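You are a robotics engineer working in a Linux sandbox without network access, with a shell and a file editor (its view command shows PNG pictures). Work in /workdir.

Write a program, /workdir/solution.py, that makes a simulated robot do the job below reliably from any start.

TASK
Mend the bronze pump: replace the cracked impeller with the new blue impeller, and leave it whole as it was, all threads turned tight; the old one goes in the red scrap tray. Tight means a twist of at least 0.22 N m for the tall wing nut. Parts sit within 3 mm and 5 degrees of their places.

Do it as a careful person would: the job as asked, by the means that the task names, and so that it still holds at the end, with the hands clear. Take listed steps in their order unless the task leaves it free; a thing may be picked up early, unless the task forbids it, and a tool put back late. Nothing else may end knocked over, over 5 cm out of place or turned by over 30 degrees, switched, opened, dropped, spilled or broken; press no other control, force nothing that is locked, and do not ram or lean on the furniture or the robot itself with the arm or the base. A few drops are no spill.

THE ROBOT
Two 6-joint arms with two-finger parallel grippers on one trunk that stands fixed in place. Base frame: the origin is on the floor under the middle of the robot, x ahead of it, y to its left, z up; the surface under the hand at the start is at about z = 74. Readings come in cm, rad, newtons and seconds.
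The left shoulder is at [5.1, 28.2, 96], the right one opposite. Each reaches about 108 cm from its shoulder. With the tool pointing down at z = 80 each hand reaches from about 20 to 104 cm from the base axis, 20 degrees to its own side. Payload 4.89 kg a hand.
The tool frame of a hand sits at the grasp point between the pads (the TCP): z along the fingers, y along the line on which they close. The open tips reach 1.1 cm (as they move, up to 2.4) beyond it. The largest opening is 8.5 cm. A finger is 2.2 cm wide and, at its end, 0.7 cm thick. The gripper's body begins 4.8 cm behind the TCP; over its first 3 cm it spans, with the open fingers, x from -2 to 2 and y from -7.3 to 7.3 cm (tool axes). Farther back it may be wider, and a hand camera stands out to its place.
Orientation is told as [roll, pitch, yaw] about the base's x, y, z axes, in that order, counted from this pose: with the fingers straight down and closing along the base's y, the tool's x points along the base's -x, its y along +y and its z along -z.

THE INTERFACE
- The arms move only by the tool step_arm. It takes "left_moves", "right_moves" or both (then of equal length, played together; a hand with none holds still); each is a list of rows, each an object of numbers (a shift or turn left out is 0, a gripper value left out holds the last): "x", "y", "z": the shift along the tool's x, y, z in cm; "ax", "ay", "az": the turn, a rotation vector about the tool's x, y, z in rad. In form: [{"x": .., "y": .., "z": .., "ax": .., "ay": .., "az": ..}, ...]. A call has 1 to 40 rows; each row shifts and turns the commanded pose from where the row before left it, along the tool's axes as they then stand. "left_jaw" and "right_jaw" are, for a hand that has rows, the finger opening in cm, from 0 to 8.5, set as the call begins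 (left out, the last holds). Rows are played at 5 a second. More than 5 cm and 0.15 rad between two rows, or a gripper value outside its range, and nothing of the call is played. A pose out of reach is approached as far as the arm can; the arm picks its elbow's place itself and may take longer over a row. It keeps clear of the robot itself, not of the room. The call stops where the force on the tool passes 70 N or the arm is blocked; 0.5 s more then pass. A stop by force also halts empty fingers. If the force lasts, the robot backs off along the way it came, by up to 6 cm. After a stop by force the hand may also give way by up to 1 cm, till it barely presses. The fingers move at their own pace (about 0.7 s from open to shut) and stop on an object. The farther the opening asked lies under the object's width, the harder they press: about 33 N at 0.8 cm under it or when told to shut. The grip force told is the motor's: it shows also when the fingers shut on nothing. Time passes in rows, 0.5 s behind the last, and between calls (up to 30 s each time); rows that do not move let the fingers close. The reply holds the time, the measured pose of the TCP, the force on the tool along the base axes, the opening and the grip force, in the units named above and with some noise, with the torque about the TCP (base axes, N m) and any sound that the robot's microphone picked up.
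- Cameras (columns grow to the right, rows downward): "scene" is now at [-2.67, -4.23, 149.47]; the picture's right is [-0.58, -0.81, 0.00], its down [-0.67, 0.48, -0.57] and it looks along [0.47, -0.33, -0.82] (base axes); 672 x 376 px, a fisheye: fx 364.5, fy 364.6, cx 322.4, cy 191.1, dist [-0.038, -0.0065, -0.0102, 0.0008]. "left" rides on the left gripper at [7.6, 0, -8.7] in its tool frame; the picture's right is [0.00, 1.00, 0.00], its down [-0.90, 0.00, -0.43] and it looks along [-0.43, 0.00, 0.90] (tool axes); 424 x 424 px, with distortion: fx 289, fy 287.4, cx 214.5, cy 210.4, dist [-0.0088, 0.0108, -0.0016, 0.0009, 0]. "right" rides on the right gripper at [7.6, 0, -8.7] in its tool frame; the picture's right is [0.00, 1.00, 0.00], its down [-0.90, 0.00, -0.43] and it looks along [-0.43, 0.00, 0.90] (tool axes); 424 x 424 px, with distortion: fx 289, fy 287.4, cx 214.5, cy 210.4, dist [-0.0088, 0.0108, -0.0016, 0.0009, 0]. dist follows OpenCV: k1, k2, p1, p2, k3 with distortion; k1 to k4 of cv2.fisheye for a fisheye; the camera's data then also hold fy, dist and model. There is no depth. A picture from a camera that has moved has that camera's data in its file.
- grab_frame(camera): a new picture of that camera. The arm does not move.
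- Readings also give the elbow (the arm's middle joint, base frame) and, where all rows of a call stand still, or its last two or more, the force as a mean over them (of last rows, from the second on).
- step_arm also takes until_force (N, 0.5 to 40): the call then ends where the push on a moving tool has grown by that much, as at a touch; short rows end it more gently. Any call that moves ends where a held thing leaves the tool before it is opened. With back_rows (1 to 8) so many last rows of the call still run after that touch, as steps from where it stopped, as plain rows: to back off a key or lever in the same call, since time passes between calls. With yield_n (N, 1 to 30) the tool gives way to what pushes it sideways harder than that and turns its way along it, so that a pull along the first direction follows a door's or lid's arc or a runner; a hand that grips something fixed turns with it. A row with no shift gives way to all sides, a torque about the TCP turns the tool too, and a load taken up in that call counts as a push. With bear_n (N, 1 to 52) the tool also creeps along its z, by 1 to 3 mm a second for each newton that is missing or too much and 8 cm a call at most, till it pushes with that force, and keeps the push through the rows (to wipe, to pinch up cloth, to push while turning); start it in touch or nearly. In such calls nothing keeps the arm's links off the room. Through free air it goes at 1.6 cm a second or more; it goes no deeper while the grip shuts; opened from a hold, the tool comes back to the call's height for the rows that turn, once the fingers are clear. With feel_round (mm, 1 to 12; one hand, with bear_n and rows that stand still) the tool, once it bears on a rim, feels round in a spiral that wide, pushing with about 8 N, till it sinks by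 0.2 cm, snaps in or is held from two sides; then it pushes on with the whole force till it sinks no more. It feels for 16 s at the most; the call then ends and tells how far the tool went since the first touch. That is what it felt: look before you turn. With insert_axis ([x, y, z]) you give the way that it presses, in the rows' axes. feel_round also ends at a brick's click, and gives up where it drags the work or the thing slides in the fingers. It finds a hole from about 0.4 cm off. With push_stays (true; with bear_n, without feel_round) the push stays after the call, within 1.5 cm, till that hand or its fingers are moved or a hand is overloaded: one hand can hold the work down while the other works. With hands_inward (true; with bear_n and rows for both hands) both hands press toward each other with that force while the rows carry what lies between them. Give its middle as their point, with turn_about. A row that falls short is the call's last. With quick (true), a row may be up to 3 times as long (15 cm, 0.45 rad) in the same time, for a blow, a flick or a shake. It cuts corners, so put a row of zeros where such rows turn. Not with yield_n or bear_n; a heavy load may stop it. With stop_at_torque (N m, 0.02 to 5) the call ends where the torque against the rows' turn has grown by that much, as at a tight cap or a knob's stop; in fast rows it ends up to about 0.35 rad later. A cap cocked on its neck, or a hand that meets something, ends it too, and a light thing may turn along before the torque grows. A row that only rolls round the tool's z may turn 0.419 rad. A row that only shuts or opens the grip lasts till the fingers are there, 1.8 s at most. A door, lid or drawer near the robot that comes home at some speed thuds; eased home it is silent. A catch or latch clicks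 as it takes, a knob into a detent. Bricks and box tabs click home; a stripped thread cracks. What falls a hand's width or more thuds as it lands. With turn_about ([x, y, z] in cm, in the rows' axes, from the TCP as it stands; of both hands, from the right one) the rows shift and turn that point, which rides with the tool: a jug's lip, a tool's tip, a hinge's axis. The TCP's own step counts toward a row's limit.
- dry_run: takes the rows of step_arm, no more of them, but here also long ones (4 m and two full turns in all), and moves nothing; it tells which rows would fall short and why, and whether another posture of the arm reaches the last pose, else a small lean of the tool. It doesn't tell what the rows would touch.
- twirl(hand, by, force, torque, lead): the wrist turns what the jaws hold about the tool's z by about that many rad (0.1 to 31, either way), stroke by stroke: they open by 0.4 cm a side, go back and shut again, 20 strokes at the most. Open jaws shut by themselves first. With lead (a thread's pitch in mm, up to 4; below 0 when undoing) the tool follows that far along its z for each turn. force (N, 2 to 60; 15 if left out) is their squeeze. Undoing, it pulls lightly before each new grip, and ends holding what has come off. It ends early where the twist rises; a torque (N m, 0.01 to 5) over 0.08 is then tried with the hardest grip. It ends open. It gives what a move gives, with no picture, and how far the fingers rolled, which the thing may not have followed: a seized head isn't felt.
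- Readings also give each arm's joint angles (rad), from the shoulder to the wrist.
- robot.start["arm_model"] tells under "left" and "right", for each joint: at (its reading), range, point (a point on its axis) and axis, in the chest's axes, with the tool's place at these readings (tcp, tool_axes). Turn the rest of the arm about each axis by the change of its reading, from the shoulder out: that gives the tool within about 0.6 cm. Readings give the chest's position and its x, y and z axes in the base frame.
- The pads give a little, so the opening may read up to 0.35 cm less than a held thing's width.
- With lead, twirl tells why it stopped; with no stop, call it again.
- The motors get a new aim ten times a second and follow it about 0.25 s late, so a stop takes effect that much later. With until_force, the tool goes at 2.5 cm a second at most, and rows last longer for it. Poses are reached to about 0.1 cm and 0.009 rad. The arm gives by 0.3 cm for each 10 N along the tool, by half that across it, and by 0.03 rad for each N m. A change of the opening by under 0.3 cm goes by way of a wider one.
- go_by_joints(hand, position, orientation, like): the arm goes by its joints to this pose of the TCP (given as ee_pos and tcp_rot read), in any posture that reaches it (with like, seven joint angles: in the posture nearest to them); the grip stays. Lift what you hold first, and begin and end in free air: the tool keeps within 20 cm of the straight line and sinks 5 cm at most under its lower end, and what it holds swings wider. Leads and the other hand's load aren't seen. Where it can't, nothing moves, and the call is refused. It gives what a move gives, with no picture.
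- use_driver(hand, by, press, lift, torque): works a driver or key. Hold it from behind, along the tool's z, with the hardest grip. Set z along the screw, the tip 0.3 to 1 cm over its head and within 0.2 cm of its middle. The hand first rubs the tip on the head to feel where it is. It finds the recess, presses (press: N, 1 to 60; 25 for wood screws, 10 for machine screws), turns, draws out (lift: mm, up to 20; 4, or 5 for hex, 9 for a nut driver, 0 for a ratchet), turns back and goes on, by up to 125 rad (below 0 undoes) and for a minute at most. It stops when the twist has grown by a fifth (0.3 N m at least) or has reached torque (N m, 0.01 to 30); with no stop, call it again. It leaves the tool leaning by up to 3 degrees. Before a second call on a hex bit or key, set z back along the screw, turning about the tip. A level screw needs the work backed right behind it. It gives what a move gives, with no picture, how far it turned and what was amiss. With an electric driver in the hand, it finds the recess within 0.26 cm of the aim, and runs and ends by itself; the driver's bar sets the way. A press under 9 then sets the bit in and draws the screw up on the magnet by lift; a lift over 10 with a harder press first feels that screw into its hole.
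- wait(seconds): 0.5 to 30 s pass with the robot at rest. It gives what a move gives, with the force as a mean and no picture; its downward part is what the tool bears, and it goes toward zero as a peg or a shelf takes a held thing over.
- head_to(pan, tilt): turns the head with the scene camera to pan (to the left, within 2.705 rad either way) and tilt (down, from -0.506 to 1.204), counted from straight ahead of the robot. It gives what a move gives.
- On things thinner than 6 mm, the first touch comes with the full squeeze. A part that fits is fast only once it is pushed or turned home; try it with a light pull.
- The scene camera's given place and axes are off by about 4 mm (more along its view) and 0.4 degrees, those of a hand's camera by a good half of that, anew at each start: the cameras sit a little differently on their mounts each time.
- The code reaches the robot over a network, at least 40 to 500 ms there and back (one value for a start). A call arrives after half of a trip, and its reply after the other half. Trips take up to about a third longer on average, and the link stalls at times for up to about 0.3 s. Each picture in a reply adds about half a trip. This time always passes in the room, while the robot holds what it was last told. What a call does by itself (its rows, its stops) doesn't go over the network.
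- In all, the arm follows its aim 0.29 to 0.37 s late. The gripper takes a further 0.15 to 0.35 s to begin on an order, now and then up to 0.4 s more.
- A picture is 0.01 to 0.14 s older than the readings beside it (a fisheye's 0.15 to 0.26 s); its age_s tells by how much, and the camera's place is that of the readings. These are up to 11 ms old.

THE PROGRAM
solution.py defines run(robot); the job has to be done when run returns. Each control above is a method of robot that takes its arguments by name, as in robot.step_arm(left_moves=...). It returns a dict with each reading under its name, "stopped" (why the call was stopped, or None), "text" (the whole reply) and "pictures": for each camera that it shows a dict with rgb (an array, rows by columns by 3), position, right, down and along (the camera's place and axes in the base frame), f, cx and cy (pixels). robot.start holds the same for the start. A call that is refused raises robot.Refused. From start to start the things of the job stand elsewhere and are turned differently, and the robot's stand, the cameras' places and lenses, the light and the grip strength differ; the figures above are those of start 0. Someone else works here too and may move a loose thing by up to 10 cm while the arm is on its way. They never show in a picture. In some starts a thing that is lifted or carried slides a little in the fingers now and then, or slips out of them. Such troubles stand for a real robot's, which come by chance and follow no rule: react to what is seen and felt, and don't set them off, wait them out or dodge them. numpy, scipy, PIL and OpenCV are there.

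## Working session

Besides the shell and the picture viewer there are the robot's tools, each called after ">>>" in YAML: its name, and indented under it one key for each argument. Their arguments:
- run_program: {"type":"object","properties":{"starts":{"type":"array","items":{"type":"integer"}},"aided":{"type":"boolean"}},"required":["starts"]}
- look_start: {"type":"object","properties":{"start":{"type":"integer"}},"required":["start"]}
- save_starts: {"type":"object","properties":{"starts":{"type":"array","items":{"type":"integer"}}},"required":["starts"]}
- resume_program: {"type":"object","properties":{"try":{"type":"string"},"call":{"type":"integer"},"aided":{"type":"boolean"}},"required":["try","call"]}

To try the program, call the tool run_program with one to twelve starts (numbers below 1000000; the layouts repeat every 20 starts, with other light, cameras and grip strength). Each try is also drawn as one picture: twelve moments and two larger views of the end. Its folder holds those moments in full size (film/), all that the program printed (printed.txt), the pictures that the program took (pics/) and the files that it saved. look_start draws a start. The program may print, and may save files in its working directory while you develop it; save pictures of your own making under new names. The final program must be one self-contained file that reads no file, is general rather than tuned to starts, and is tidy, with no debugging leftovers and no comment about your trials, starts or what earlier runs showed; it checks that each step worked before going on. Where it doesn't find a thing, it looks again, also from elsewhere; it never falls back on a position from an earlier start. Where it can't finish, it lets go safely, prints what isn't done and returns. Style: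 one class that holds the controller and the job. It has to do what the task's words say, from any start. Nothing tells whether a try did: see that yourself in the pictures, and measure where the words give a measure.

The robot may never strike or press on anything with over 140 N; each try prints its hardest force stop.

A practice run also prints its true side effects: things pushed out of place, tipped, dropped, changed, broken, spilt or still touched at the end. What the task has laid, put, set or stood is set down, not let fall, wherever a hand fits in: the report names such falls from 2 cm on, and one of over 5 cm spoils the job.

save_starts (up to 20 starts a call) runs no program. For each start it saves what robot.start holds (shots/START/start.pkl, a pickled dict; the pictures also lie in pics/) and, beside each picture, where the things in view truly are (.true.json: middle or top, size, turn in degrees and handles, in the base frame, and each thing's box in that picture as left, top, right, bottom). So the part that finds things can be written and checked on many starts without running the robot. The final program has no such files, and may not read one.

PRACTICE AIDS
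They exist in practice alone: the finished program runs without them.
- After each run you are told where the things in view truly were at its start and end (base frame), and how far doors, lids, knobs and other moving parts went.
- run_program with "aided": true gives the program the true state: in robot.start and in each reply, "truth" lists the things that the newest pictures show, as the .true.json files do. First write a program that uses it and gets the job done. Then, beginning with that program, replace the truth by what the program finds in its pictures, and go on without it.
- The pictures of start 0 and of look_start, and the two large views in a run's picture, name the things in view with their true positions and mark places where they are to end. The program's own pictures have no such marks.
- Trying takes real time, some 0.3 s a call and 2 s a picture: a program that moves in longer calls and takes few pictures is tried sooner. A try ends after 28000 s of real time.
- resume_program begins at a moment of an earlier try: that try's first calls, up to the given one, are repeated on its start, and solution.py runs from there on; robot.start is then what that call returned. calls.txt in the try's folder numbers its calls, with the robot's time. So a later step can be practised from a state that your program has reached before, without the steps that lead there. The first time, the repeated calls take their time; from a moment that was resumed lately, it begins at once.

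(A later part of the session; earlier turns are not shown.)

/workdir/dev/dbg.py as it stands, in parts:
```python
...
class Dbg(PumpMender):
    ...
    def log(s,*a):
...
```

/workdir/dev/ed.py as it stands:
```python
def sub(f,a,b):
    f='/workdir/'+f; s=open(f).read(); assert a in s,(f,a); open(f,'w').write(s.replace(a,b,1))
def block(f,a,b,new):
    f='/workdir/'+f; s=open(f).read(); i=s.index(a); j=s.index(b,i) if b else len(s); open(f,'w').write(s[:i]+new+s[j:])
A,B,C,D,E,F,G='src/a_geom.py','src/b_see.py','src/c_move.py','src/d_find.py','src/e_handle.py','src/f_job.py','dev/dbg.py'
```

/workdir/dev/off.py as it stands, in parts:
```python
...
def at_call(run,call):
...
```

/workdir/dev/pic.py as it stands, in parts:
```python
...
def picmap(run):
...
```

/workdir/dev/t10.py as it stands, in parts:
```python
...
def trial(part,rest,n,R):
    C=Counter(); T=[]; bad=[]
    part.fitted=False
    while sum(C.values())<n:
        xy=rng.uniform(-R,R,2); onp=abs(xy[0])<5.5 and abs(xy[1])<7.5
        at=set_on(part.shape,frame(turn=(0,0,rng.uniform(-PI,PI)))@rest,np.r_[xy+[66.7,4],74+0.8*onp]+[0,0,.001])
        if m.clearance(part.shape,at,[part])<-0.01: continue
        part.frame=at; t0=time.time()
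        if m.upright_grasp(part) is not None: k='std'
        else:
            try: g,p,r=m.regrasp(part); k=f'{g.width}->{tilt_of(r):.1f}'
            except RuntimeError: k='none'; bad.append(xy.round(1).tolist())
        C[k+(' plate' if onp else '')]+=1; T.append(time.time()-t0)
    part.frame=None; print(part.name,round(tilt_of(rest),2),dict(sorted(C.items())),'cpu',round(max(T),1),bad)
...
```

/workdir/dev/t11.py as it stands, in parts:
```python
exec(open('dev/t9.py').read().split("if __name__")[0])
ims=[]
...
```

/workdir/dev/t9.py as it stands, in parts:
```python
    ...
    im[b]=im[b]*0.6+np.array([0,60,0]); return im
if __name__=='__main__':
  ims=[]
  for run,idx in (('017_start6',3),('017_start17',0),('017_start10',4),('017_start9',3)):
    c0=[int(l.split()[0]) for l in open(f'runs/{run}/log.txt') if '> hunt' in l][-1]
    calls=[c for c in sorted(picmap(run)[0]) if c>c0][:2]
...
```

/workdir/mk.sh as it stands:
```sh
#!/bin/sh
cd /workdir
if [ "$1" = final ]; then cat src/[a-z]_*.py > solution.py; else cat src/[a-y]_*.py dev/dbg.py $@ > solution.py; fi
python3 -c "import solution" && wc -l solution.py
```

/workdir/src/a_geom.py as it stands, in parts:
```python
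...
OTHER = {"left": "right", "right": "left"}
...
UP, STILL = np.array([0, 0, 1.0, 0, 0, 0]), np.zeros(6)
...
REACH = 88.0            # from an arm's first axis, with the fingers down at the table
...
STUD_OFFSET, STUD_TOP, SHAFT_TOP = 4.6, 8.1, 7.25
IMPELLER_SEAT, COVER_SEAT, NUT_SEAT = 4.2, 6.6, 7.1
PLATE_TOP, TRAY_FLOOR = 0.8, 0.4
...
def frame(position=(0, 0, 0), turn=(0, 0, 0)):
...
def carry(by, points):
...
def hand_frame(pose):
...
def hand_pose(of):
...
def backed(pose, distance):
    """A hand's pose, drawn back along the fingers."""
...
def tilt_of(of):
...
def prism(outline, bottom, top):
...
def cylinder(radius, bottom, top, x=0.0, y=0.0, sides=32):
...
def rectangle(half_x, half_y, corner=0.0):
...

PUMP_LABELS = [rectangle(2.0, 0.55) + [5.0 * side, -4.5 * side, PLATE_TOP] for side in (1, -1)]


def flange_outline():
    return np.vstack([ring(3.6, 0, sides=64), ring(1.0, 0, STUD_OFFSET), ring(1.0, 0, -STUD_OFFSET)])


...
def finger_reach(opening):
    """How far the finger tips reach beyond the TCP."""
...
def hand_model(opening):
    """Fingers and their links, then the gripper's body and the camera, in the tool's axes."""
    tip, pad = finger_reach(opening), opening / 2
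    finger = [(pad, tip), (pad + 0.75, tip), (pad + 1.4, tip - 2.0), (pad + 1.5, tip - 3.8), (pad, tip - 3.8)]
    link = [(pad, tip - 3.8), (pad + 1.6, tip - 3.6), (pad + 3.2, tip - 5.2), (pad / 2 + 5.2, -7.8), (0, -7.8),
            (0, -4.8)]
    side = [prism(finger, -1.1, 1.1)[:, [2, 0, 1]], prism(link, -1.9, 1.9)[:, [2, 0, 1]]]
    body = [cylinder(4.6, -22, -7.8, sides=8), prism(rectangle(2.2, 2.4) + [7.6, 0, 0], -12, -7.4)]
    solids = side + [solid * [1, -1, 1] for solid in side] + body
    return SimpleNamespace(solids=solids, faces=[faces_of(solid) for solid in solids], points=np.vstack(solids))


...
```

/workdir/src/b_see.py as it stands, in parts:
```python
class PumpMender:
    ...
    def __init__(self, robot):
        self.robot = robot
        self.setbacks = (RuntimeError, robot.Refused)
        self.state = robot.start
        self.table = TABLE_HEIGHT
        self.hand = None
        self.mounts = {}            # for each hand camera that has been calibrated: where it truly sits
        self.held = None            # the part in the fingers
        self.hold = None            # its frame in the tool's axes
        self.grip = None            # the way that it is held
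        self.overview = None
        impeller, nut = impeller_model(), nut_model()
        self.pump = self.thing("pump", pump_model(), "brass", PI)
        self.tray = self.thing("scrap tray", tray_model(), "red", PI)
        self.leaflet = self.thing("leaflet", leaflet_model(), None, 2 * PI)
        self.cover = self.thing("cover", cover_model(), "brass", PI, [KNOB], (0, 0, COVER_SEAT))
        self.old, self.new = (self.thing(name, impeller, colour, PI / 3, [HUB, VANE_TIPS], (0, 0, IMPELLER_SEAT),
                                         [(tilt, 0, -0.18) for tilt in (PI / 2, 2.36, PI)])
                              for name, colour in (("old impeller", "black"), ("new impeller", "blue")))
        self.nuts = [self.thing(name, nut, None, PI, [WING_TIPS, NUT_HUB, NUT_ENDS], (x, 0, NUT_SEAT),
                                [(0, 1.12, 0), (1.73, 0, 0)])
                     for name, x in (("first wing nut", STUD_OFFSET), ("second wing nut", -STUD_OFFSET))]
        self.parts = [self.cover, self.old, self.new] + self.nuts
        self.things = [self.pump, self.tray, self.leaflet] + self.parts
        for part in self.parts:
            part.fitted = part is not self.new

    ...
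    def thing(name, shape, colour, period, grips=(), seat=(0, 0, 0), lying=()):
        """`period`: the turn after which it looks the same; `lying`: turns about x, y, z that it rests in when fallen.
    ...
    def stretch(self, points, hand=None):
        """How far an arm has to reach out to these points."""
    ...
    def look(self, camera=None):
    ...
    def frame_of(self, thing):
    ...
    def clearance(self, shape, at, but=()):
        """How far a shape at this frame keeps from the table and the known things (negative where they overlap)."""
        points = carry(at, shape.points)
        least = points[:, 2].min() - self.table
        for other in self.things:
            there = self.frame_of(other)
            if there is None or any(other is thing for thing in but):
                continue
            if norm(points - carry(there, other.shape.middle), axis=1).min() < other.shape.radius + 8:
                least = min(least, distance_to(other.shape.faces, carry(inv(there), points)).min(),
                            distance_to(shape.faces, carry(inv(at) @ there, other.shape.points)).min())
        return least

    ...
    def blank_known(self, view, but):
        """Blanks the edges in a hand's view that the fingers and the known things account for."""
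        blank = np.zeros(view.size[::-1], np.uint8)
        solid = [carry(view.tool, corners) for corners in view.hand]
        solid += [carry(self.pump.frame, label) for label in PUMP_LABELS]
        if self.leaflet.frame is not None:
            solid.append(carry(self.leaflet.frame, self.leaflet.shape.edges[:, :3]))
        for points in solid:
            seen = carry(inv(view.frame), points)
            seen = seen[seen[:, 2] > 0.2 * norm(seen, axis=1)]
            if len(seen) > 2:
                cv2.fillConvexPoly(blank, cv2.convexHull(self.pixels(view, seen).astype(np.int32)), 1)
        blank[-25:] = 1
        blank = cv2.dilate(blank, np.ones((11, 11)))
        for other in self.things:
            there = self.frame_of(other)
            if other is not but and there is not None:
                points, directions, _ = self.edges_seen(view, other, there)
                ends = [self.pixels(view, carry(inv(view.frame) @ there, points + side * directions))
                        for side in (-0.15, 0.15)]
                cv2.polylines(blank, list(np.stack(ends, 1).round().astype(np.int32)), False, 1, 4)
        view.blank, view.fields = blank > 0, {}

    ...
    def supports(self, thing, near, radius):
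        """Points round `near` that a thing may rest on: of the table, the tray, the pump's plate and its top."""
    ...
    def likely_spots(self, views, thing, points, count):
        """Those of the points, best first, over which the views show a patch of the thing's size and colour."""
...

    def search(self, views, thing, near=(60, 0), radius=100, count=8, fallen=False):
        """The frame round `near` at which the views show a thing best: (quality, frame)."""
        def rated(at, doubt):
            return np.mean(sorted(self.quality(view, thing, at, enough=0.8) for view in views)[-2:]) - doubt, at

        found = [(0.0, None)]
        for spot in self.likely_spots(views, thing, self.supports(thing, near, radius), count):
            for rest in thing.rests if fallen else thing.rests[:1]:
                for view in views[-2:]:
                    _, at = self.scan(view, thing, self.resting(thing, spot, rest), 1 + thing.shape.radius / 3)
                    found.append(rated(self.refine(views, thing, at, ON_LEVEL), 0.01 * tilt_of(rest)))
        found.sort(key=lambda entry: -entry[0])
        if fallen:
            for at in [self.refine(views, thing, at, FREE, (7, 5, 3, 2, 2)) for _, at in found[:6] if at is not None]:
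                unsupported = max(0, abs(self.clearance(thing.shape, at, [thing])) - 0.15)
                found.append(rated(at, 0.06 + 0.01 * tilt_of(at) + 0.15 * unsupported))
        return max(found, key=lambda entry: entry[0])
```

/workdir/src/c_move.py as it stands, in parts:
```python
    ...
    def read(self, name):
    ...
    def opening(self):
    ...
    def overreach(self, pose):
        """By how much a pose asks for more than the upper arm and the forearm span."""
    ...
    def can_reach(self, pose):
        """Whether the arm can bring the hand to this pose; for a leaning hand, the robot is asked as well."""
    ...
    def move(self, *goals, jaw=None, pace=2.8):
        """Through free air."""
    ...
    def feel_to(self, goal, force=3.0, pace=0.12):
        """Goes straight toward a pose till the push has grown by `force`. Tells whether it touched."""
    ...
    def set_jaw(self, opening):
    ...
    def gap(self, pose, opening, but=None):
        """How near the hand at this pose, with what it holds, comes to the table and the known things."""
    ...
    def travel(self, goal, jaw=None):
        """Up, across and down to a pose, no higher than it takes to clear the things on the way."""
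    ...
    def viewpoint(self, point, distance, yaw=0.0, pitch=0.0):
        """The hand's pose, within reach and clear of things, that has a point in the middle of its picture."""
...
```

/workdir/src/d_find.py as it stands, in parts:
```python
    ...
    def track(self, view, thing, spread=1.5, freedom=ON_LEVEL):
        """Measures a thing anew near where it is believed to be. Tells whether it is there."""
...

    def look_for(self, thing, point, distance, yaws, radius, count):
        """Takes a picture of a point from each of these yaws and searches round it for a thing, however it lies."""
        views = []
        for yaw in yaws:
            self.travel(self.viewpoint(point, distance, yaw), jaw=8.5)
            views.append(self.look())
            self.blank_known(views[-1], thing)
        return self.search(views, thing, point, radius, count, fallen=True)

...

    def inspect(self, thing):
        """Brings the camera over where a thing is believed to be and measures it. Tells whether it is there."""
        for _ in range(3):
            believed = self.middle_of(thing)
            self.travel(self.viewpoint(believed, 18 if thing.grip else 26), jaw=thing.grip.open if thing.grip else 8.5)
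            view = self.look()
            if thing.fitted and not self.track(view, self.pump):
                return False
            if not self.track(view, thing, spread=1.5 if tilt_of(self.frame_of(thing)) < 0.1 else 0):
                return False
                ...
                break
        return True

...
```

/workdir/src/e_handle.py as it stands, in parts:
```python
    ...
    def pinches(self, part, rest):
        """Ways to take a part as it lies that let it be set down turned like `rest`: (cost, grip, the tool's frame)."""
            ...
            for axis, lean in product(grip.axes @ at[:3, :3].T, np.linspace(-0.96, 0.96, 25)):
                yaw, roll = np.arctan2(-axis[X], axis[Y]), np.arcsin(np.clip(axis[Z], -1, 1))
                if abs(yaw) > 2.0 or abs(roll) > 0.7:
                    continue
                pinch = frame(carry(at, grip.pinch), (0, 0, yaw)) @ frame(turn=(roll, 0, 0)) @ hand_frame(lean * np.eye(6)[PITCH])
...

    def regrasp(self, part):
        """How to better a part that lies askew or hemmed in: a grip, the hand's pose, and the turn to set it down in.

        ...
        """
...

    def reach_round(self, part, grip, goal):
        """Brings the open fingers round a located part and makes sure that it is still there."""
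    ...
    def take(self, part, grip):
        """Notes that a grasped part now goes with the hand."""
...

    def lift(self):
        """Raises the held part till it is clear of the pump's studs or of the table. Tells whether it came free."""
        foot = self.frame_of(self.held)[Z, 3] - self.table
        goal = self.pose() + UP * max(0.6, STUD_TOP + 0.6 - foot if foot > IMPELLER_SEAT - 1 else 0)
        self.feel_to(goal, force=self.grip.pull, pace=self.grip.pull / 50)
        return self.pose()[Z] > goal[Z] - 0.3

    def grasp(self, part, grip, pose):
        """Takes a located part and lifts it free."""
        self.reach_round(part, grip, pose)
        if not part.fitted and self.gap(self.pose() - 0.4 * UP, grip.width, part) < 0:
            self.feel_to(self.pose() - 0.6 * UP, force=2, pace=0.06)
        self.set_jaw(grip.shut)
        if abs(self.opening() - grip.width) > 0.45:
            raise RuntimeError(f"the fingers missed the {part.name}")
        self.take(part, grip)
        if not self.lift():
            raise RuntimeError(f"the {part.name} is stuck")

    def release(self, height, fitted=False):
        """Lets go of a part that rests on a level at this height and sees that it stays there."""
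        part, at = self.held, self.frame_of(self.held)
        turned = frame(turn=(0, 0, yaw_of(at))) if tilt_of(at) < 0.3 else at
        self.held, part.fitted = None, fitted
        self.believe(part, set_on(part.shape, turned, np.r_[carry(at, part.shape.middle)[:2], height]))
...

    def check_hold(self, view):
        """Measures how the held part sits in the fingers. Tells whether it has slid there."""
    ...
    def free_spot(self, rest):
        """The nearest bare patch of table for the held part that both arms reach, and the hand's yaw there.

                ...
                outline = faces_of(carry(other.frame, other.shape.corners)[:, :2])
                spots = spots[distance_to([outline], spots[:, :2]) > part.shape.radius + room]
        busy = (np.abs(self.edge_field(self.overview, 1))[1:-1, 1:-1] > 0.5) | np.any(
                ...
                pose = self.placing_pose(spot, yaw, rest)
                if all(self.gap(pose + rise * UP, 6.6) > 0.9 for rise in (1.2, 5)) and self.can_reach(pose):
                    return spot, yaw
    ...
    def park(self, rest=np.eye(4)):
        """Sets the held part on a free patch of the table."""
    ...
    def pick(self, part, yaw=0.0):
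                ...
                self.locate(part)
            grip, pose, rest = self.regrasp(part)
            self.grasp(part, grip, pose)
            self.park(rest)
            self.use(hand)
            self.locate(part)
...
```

View /workdir/pics/m1.png

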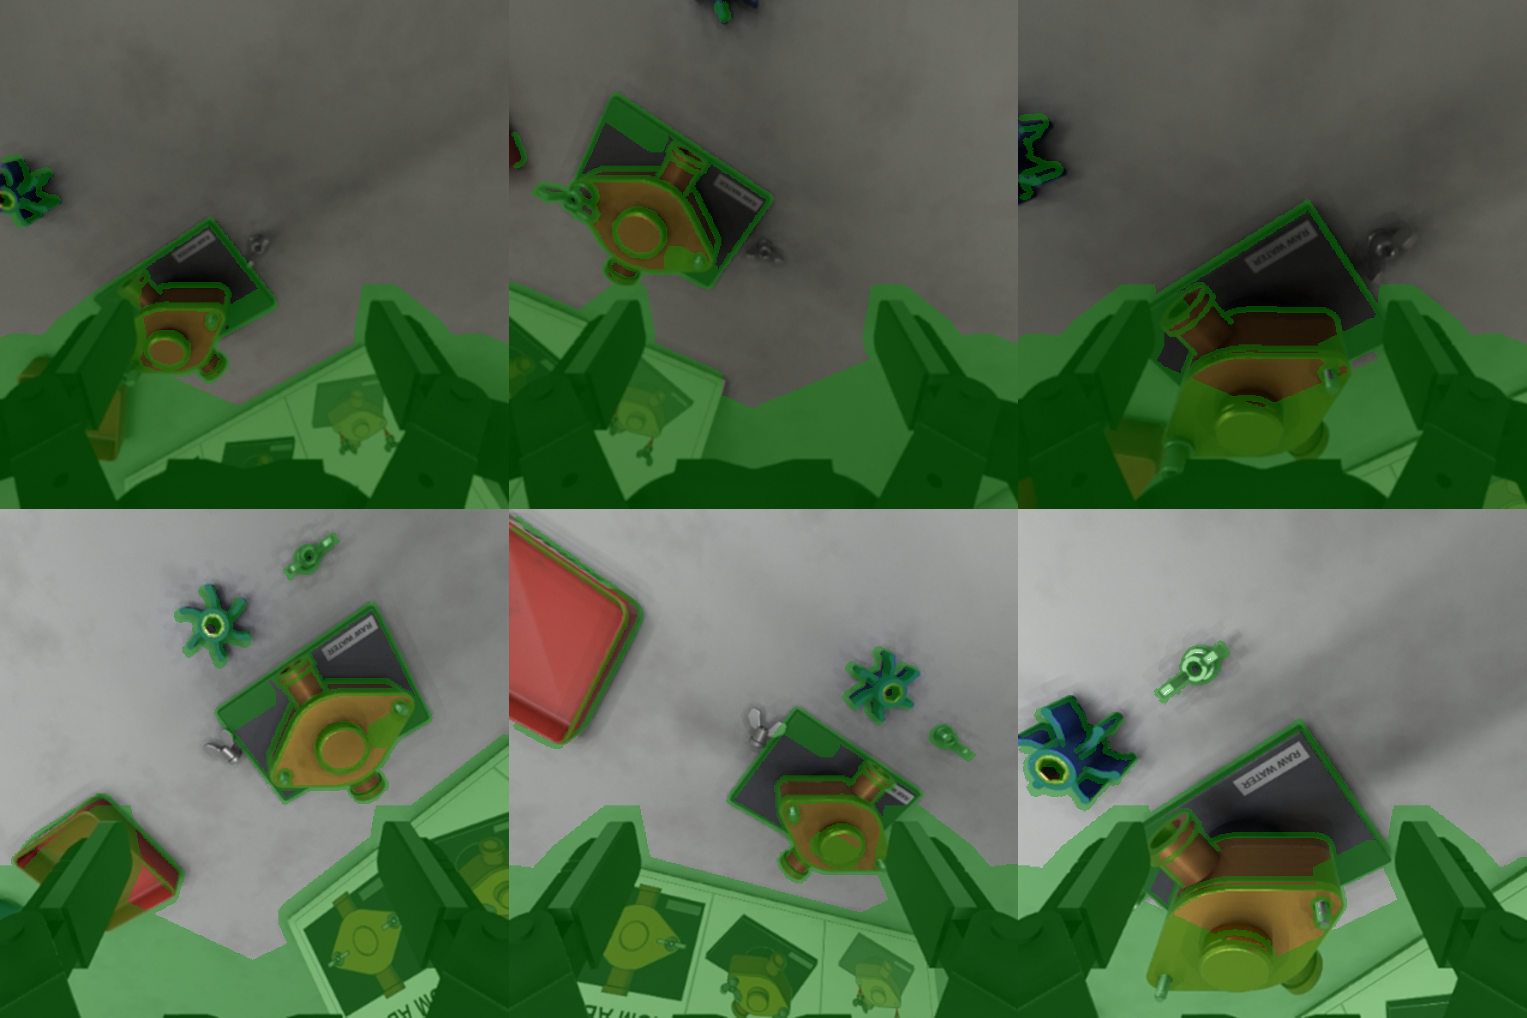

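View /workdir/runs/020_start6/film.png

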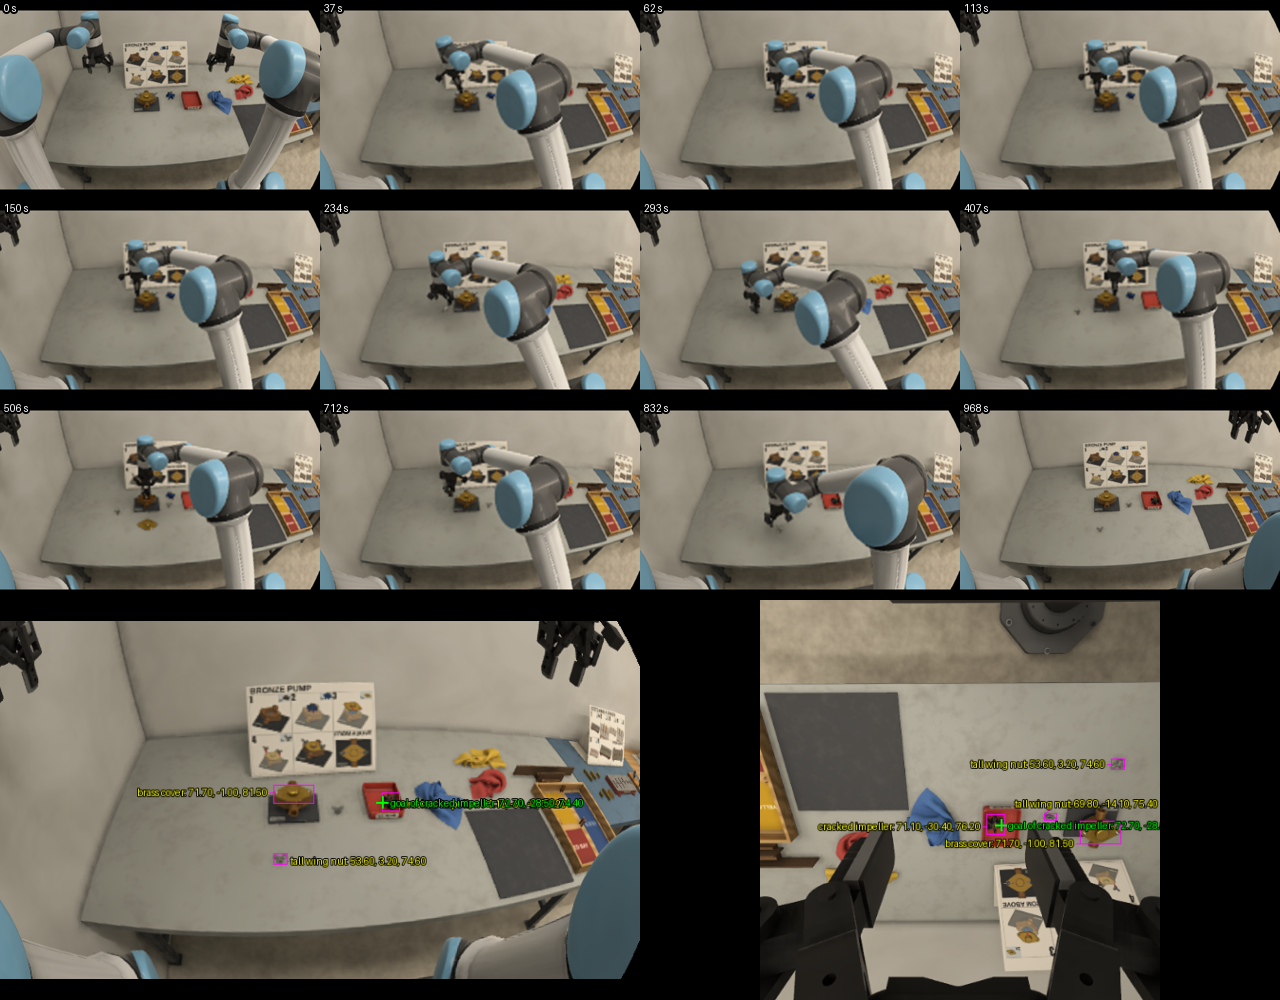

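```bash
cd /workdir && cat > /tmp/e4.py <<'E'
exec(open('dev/ed.py').read())
sub(A,'[5.0 * side, -4.5 * side, PLATE_TOP]','[4.7 * side, 4.5 * side, PLATE_TOP]')
sub(A,'rectangle(2.0, 0.55) + [','rectangle(2.0, 0.5) + [')
sub(A,'''    body = [cylinder(4.6, -22, -7.8, sides=8), prism(rectangle(2.2, 2.4) + [7.6, 0, 0], -12, -7.4)]''',
'''    body = [prism(rectangle(4.4, 5.2), -12, -7.4), cylinder(6.6, -31, -11, sides=8),
            prism(rectangle(2.2, 2.4) + [7.6, 0, 0], -12, -7.4)]''')
sub(B,'''        self.overview = None
''','''        self.overview = None        # the scene camera's latest picture
        self.pinched = []           # the tool's frames of all pinches tried
''')
sub(B,'def search(self, views, thing, near=(60, 0), radius=100, count=8, fallen=False):\n        """The frame round `near` at which the views show a thing best: (quality, frame)."""',
'def search(self, views, thing, near=(60, 0), radius=100, count=8, fallen=False, but=()):\n        """The frame round `near`, but not at the points `but`, at which the views show a thing best: (quality, frame)."""')
sub(B,'''        found = [(0.0, None)]
        for spot in self.likely_spots(views, thing, self.supports(thing, near, radius), count):''','''        found, points = [(0.0, None)], self.supports(thing, near, radius)
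        for point in but:
            points = points[norm((points - point)[:, :2], axis=1) > 1.5 * thing.shape.radius]
        for spot in self.likely_spots(views, thing, points, count):''')
block(D,'    def look_for(','    def inspect(','''    def look_for(self, thing, point, distance, yaws, radius, count, but=()):
        """Takes a picture of a point from each of these yaws and searches round it for a thing, however it lies."""
        views = []
        for yaw in yaws:
            self.travel(self.viewpoint(point, distance, yaw), jaw=8.5)
            views.append(self.look())
            self.blank_known(views[-1], thing)
        return self.search(views, thing, point, radius, count, True, but)

    def hunt(self, thing, near):
        """Looks for a lost thing near where it was, then all round: from afar, then from close by. Gives its frame."""
        ahead, across, best, examined = (-0.6, 0.6), (1.7, -1.7), (thing.sure + 0.05, None), []
        for shift, yaws in (((0, 0), ahead), ((3, 0), across), ((-16, 0), ahead), ((0, 20), ahead), ((0, -20), ahead),
                            ((-18, 24), ahead), ((-18, -24), ahead), ((10, 14), across), ((10, -14), across)):
            quality, at = self.look_for(thing, np.r_[near[:2] + shift, self.table + 2], 31, yaws, 18, 4, examined)
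            if quality > 0.8 * thing.sure:
                examined.append(carry(at, thing.shape.middle))
                close = self.look_for(thing, examined[-1], 16 + thing.shape.radius, yaws[::-1], 1 + thing.shape.radius / 2, 2)
                best = max(best, close, key=lambda entry: entry[0])
            if best[0] > thing.sure + 0.17:
                break
        return best[1]

''')
sub(E,'''                yaw, roll = np.arctan2(-axis[X], axis[Y]), np.arcsin(np.clip(axis[Z], -1, 1))
                if abs(yaw) > 2.0 or abs(roll) > 0.7:''','''                yaw, roll = np.arctan2(-axis[X], axis[Y]), np.arcsin(np.clip(axis[Z], -1, 1))
                roll -= np.clip(roll, -0.17, 0.17)
                if abs(yaw) > 2.0 or abs(roll) > 0.6:''')
block(E,'    def regrasp(','    def reach_round(','''    def best_pinch(self, part, rests, shunned=()):
        """The best pinch that there is room for, for the first of the rests that has one: (grip, pose, rest) or None."""
        for rest in rests:
            for _, grip, tool in sorted(self.pinches(part, rest), key=lambda option: option[0]):
                if any(norm(tool[:3, 3] - other[:3, 3]) < 1.5 and np.abs(tool - other)[:3, :3].max() < 0.25 for other in shunned):
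                    continue
                pose = hand_pose(tool)
                way = [pose, backed(pose, 1.5)] + [backed(pose, 3) + rise * UP for rise in (0, 3, 6)]
                if (self.overreach(backed(pose, 4)) < 0 < self.gap(pose, grip.width + 0.3)
                        and all(self.gap(step, grip.open) > 0.08 for step in way) and self.can_reach(pose)):
                    return grip, pose, rest
        return None

    @staticmethod
    def better_rests(part, at):
        """Upright; and for a part that is upside down, on its side."""
        return part.rests[:2 if tilt_of(at) > 2.0 else 1]

    def regrasp(self, part):
        """Betters a part that lies askew or hemmed in: it is stood up, turned half way, or moved to where there's room."""
        rests = self.better_rests(part, part.frame) + [part.frame]
        pinch = self.best_pinch(part, rests, self.pinched) or self.best_pinch(part, rests)
        if pinch is None:
            raise RuntimeError(f"the fingers can't get at the {part.name}")
        grip, pose, rest = pinch
        self.pinched.append(hand_frame(pose))
        self.grasp(part, grip, pose)
        self.park(rest)

    def could_better(self, pose):
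        """Whether the held part, if it were left where this pose has it, could be stood up from there."""
        part, self.held = self.held, None
        try:
            part.frame = hand_frame(pose) @ self.hold
            return tilt_of(part.frame) < 0.3 or self.best_pinch(part, self.better_rests(part, part.frame)) is not None
        finally:
            self.held = part

''')
block(E,'    def lift(','    def release(','''    def lift(self):
        """Raises the held part clear of the pump's studs, or of what else it rests on. Tells whether it came free."""
        foot = self.frame_of(self.held)[Z, 3] - self.table
        if foot < IMPELLER_SEAT - 0.4:
            self.move(self.pose() + 0.8 * UP, pace=0.4)
            return True
        goal = self.pose() + UP * max(0.6, STUD_TOP + 0.6 - foot)
        self.feel_to(goal, force=self.grip.pull, pace=self.grip.pull / 50)
        return self.pose()[Z] > goal[Z] - 0.3

    def grasp(self, part, grip, pose):
        """Takes a located part and lifts it free. Finger tips that must go very low first feel for the ground."""
        self.reach_round(part, grip, pose)
        if not part.fitted and self.gap(self.pose() - 0.3 * UP, grip.width, part) < 0:
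            if self.feel_to(self.pose() - 0.6 * UP, force=2, pace=0.06):
                self.move(backed(self.pose(), finger_reach(grip.width) - finger_reach(grip.open) + 0.08))
        self.set_jaw(grip.shut)
        if abs(self.opening() - grip.width) > 0.45:
            raise RuntimeError(f"the fingers missed the {part.name}")
        self.take(part, grip)
        if not self.lift():
            raise RuntimeError(f"the {part.name} is stuck")

''')
block(E,'''        """The nearest bare patch of table''','        for other in self.things:','''        """The nearest bare patch of table that both arms reach and that suits the held part, and the hand's yaw there."""
        part, line = self.held, np.arange(-28.0, 28.1, 1 if tilt_of(rest) < 0.3 else 3.5)
        spots = np.stack(np.meshgrid(line[line < 3], line, 0), -1).reshape(-1, 3) + self.pump.frame[:3, 3]
        spots = spots[(np.abs(self.stretch(spots) - 66) < 18) & (self.stretch(spots, OTHER[self.hand]) < REACH - 2)]
''')
sub(E,'> part.shape.radius + room]','> part.shape.radius + 3]')
sub(E,'''                if all(self.gap(pose + rise * UP, 6.6) > 0.9 for rise in (1.2, 5)) and self.can_reach(pose):''',
'''                if (self.overreach(backed(pose, 4)) < 0 and all(self.gap(pose + rise * UP, 6.6) > 0.9 for rise in (1.2, 5))
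                        and self.could_better(pose) and self.can_reach(pose)):''')
sub(E,'''            grip, pose, rest = self.regrasp(part)
            self.grasp(part, grip, pose)
            self.park(rest)
''','''            self.regrasp(part)
''')
block(G,'    def regrasp(','    def check_hold(','''    def best_pinch(s,part,rests,*a):
        r=super().best_pinch(part,rests,*a)
        if r and a: s.log('  regrasp',part.name,'width',r[0].width,r[1],'tilt',tilt_of(s.frame_of(part)),'->',tilt_of(r[2]))
        return r
''')
sub('dev/t10.py',"try: g,p,r=m.regrasp(part); k","try: g,p,r=m.best_pinch(part,m.better_rests(part,at)+[at]); k")
sub('dev/t10.py',"except RuntimeError","except TypeError")
E
python3 /tmp/e4.py && ./mk.sh && ls runs/020_start12/pics | head -5; cat > dev/t12.py <<'E'
exec(open('dev/t9.py').read().split("if __name__")[0])
from multiprocessing import Pool
def one(a):
    run,c0,name=a
    calls=[c for c in sorted(picmap(run)[0]) if c>c0][:2]
    m,_=at_call(run,calls[0]); th=[t for t in m.parts if t.name==name][0]; near=th.frame[:3,3].copy(); th.frame=None; th.fitted=False
    views=[at_call(run,c)[1] for c in calls]; t0=time.time()
    for v in views: m.blank_known(v,th)
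    q,at=m.search(views,th,near,18,4,True)
    l=[l for l in open(f'runs/{run}/log.txt') if ' search ' in l and int(l.split()[0])>calls[1]][0]
    return f"{run} {calls} {q:.2f} {carry(at,th.shape.middle).round(1)} tilt {np.degrees(tilt_of(at)):.0f} | {l[l.index('tilt'):].strip()}"
jobs=[(r[5:],int(l.split()[0]),l.split('> hunt ')[1].strip()) for r in sorted(glob.glob('runs/020_start1[24]')) for l in open(r+'/log.txt') if '> hunt' in l and 'nut' in l]
with Pool(4) as p:
    for s in p.imap(one,jobs): print(s)
E
nproc; python3 dev/t12.py; python3 dev/t10.py
```

```text
1378 solution.py
000_left.json
000_left.png
000_right.json
000_right.png
000_scene.json
2
020_start12 [60, 62] 0.27 [46.8  6.  75.4] tilt 0 | tilt 99.1/0 true [60.6, 18.9, 75.4] -66.0 cpu 10.0
020_start14 [60, 62] 0.21 [60.  22.6 76.2] tilt 62 | tilt 0.0/0 true [57.0, 23.8, 76.4] -39.0 cpu 10.2
020_start14 [144, 146] 0.25 [67.9 -6.6 77.1] tilt 74 | tilt 99.1/0 true [50.7, 24.0, 75.4] 90.0 cpu 9.7
[  6.02 -42.01  96.  ] [np.float64(1.1), np.float64(35.0), np.float64(3.1), np.float64(-2.7), np.float64(-2.0), np.float64(3.3), np.float64(-4.3)]
first wing nut 0.0 {'1.15->0.0': 4, '1.15->0.0 plate': 2, '3.55->0.0': 5, '3.55->0.0 plate': 7, 'std': 31, 'std plate': 1} cpu 3.1 []
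first wing nut 1.12 {'1.15->0.0': 26, '1.15->0.0 plate': 3, '1.15->1.1': 9, '1.15->1.1 plate': 2, '2.83->1.1': 4, '2.83->1.1 plate': 5, 'none': 1} cpu 1.8 [[6.9, 1.4]]
first wing nut 1.73 {'2.83->1.7': 5, '2.83->1.7 plate': 7, '3.55->0.0': 10, '3.55->0.0 plate': 1, '3.55->1.7': 15, '3.55->1.7 plate': 3, 'none': 2, 'none plate': 7} cpu 1.6 [[11.8, -5.6], [4.7, 2.1], [-7.2, 3.3], [-2.4, -4.9], [-3.5, 3.3], [-1.4, 6.6], [5.2, -0.4], [4.2, 1.6], [2.7, 3.9]]
new impeller 0.0 {'2.15->0.0 plate': 2, 'std': 12, 'std plate': 1} cpu 1.5 []
new impeller 1.57 {'2.15->0.0': 8, '2.15->0.0 plate': 1, '2.15->1.6': 1, '5.45->0.0': 1, '5.45->1.6': 4} cpu 4.0 []
new impeller 2.36 {'5.45->1.6': 13, '5.45->2.4': 2} cpu 16.4 []
new impeller 3.14 {'5.45->1.6': 13, '5.45->1.6 plate': 1, '5.45->3.1': 1} cpu 2.9 []
cover 0.0 {'std': 8, 'std plate': 2} cpu 0.0 []
```

```bash
cd /workdir && cat > /tmp/e5.py <<'E'
exec(open('dev/ed.py').read())
block(A,'PUMP_LABELS =','def flange_outline','')
sub(B,'''        solid += [carry(self.pump.frame, label) for label in PUMP_LABELS]
''','')
block(D,'    def look_for(','    def inspect(','''    def views_for(self, thing, point, distance, yaws):
        """Views of a point from each of these yaws, with all that is known, other than this thing, blanked."""
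        views = []
        for yaw in yaws:
            self.travel(self.viewpoint(point, distance, yaw), jaw=8.5)
            views.append(self.look())
            for other in (self.tray, self.new):
                if other is not thing and not other.fitted:
                    self.track(views[-1], other)
            self.blank_known(views[-1], thing)
        return views

    def hunt(self, thing, near):
        """Looks for a lost thing near where it was, then all round: from afar, then from close by. Gives its frame."""
        ahead, across, best, examined = (-0.6, 0.6), (1.7, -1.7), (thing.sure + 0.05, None), []
        for shift, yaws in (((0, 0), ahead), ((3, 0), across), ((-16, 0), ahead), ((0, 20), ahead), ((0, -20), ahead),
                            ((-18, 24), ahead), ((-18, -24), ahead), ((10, 14), across), ((10, -14), across)):
            point = np.r_[near[:2] + shift, self.table + 2]
            far = self.views_for(thing, point, 31, yaws)
            for _ in range(2):
                quality, at = self.search(far, thing, point, 18, 4, fallen=True, but=examined)
                if quality < thing.sure:
                    break
                examined.append(carry(at, thing.shape.middle))
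                close = self.views_for(thing, examined[-1], 16 + thing.shape.radius, yaws[::-1])
                found = self.search(close, thing, examined[-1], 1 + thing.shape.radius / 2, 2, fallen=True)
                best = max(best, found, key=lambda entry: entry[0])
                if best[0] > thing.sure + 0.17:
                    return best[1]
        return best[1]

''')
sub('dev/t12.py',"    for v in views: m.blank_known(v,th)\n","""    for v in views:
        for o in (m.tray,m.new):
            if not o.fitted: m.track(v,o)
        m.blank_known(v,th)
""")
sub('dev/t12.py',"    l=[l for","    q2,a2=m.search(views,th,near,18,4,True,[carry(at,th.shape.middle)]); x=f' 2nd {q2:.2f} {None if a2 is None else carry(a2,th.shape.middle).round(1)}'\n    l=[l for")
sub('dev/t12.py',"tilt {np.degrees(tilt_of(at)):.0f} |","tilt {np.degrees(tilt_of(at)):.0f} {x} |")
sub('dev/t12.py',"Pool(4)","Pool(2)")
sub('dev/t12.py',"runs/020_start1[24]","runs/020_start1[247]")
E
python3 /tmp/e5.py && ./mk.sh dev/x3.py && python3 dev/t12.py
```

```text
1399 solution.py
020_start12 [60, 62] 0.30 [56.8 13.7 76.2] tilt 64  2nd 0.24 [60.2 18.7 75.4] | tilt 99.1/0 true [60.6, 18.9, 75.4] -66.0 cpu 10.0
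020_start14 [60, 62] 0.33 [57.  23.8 76.3] tilt 0  2nd 0.16 [60.7 18.8 82.6] | tilt 0.0/0 true [57.0, 23.8, 76.4] -39.0 cpu 10.2
020_start14 [144, 146] 0.31 [56.8 24.3 76.2] tilt 64  2nd 0.25 [59.3 10.2 74.7] | tilt 99.1/0 true [50.7, 24.0, 75.4] 90.0 cpu 9.7
020_start17 [64, 66] 0.34 [68.3 18.9 75.5] tilt 0  2nd 0.25 [75.5 18.1 76.2] | tilt 0.0/0 true [68.4, 18.9, 75.4] -72.0 cpu 10.4
020_start17 [143, 145] 0.32 [76.5  2.8 75.5] tilt 0  2nd 0.20 [81.8 -7.8 75.4] | tilt 0.0/0 true [76.7, 2.9, 75.4] -72.0 cpu 9.1
020_start17 [293, 295] 0.30 [69.  21.9 74.7] tilt 99  2nd 0.30 [75.4 17.9 76.2] | tilt 99.1/99 true [69.1, 21.9, 74.6] -54.0 cpu 8.4
020_start17 [312, 314] 0.36 [65.3 22.8 74.7] tilt 99  2nd 0.27 [75.7 18.2 76.2] | tilt 99.1/99 true [65.4, 22.9, 74.6] -23.0 cpu 8.8
```

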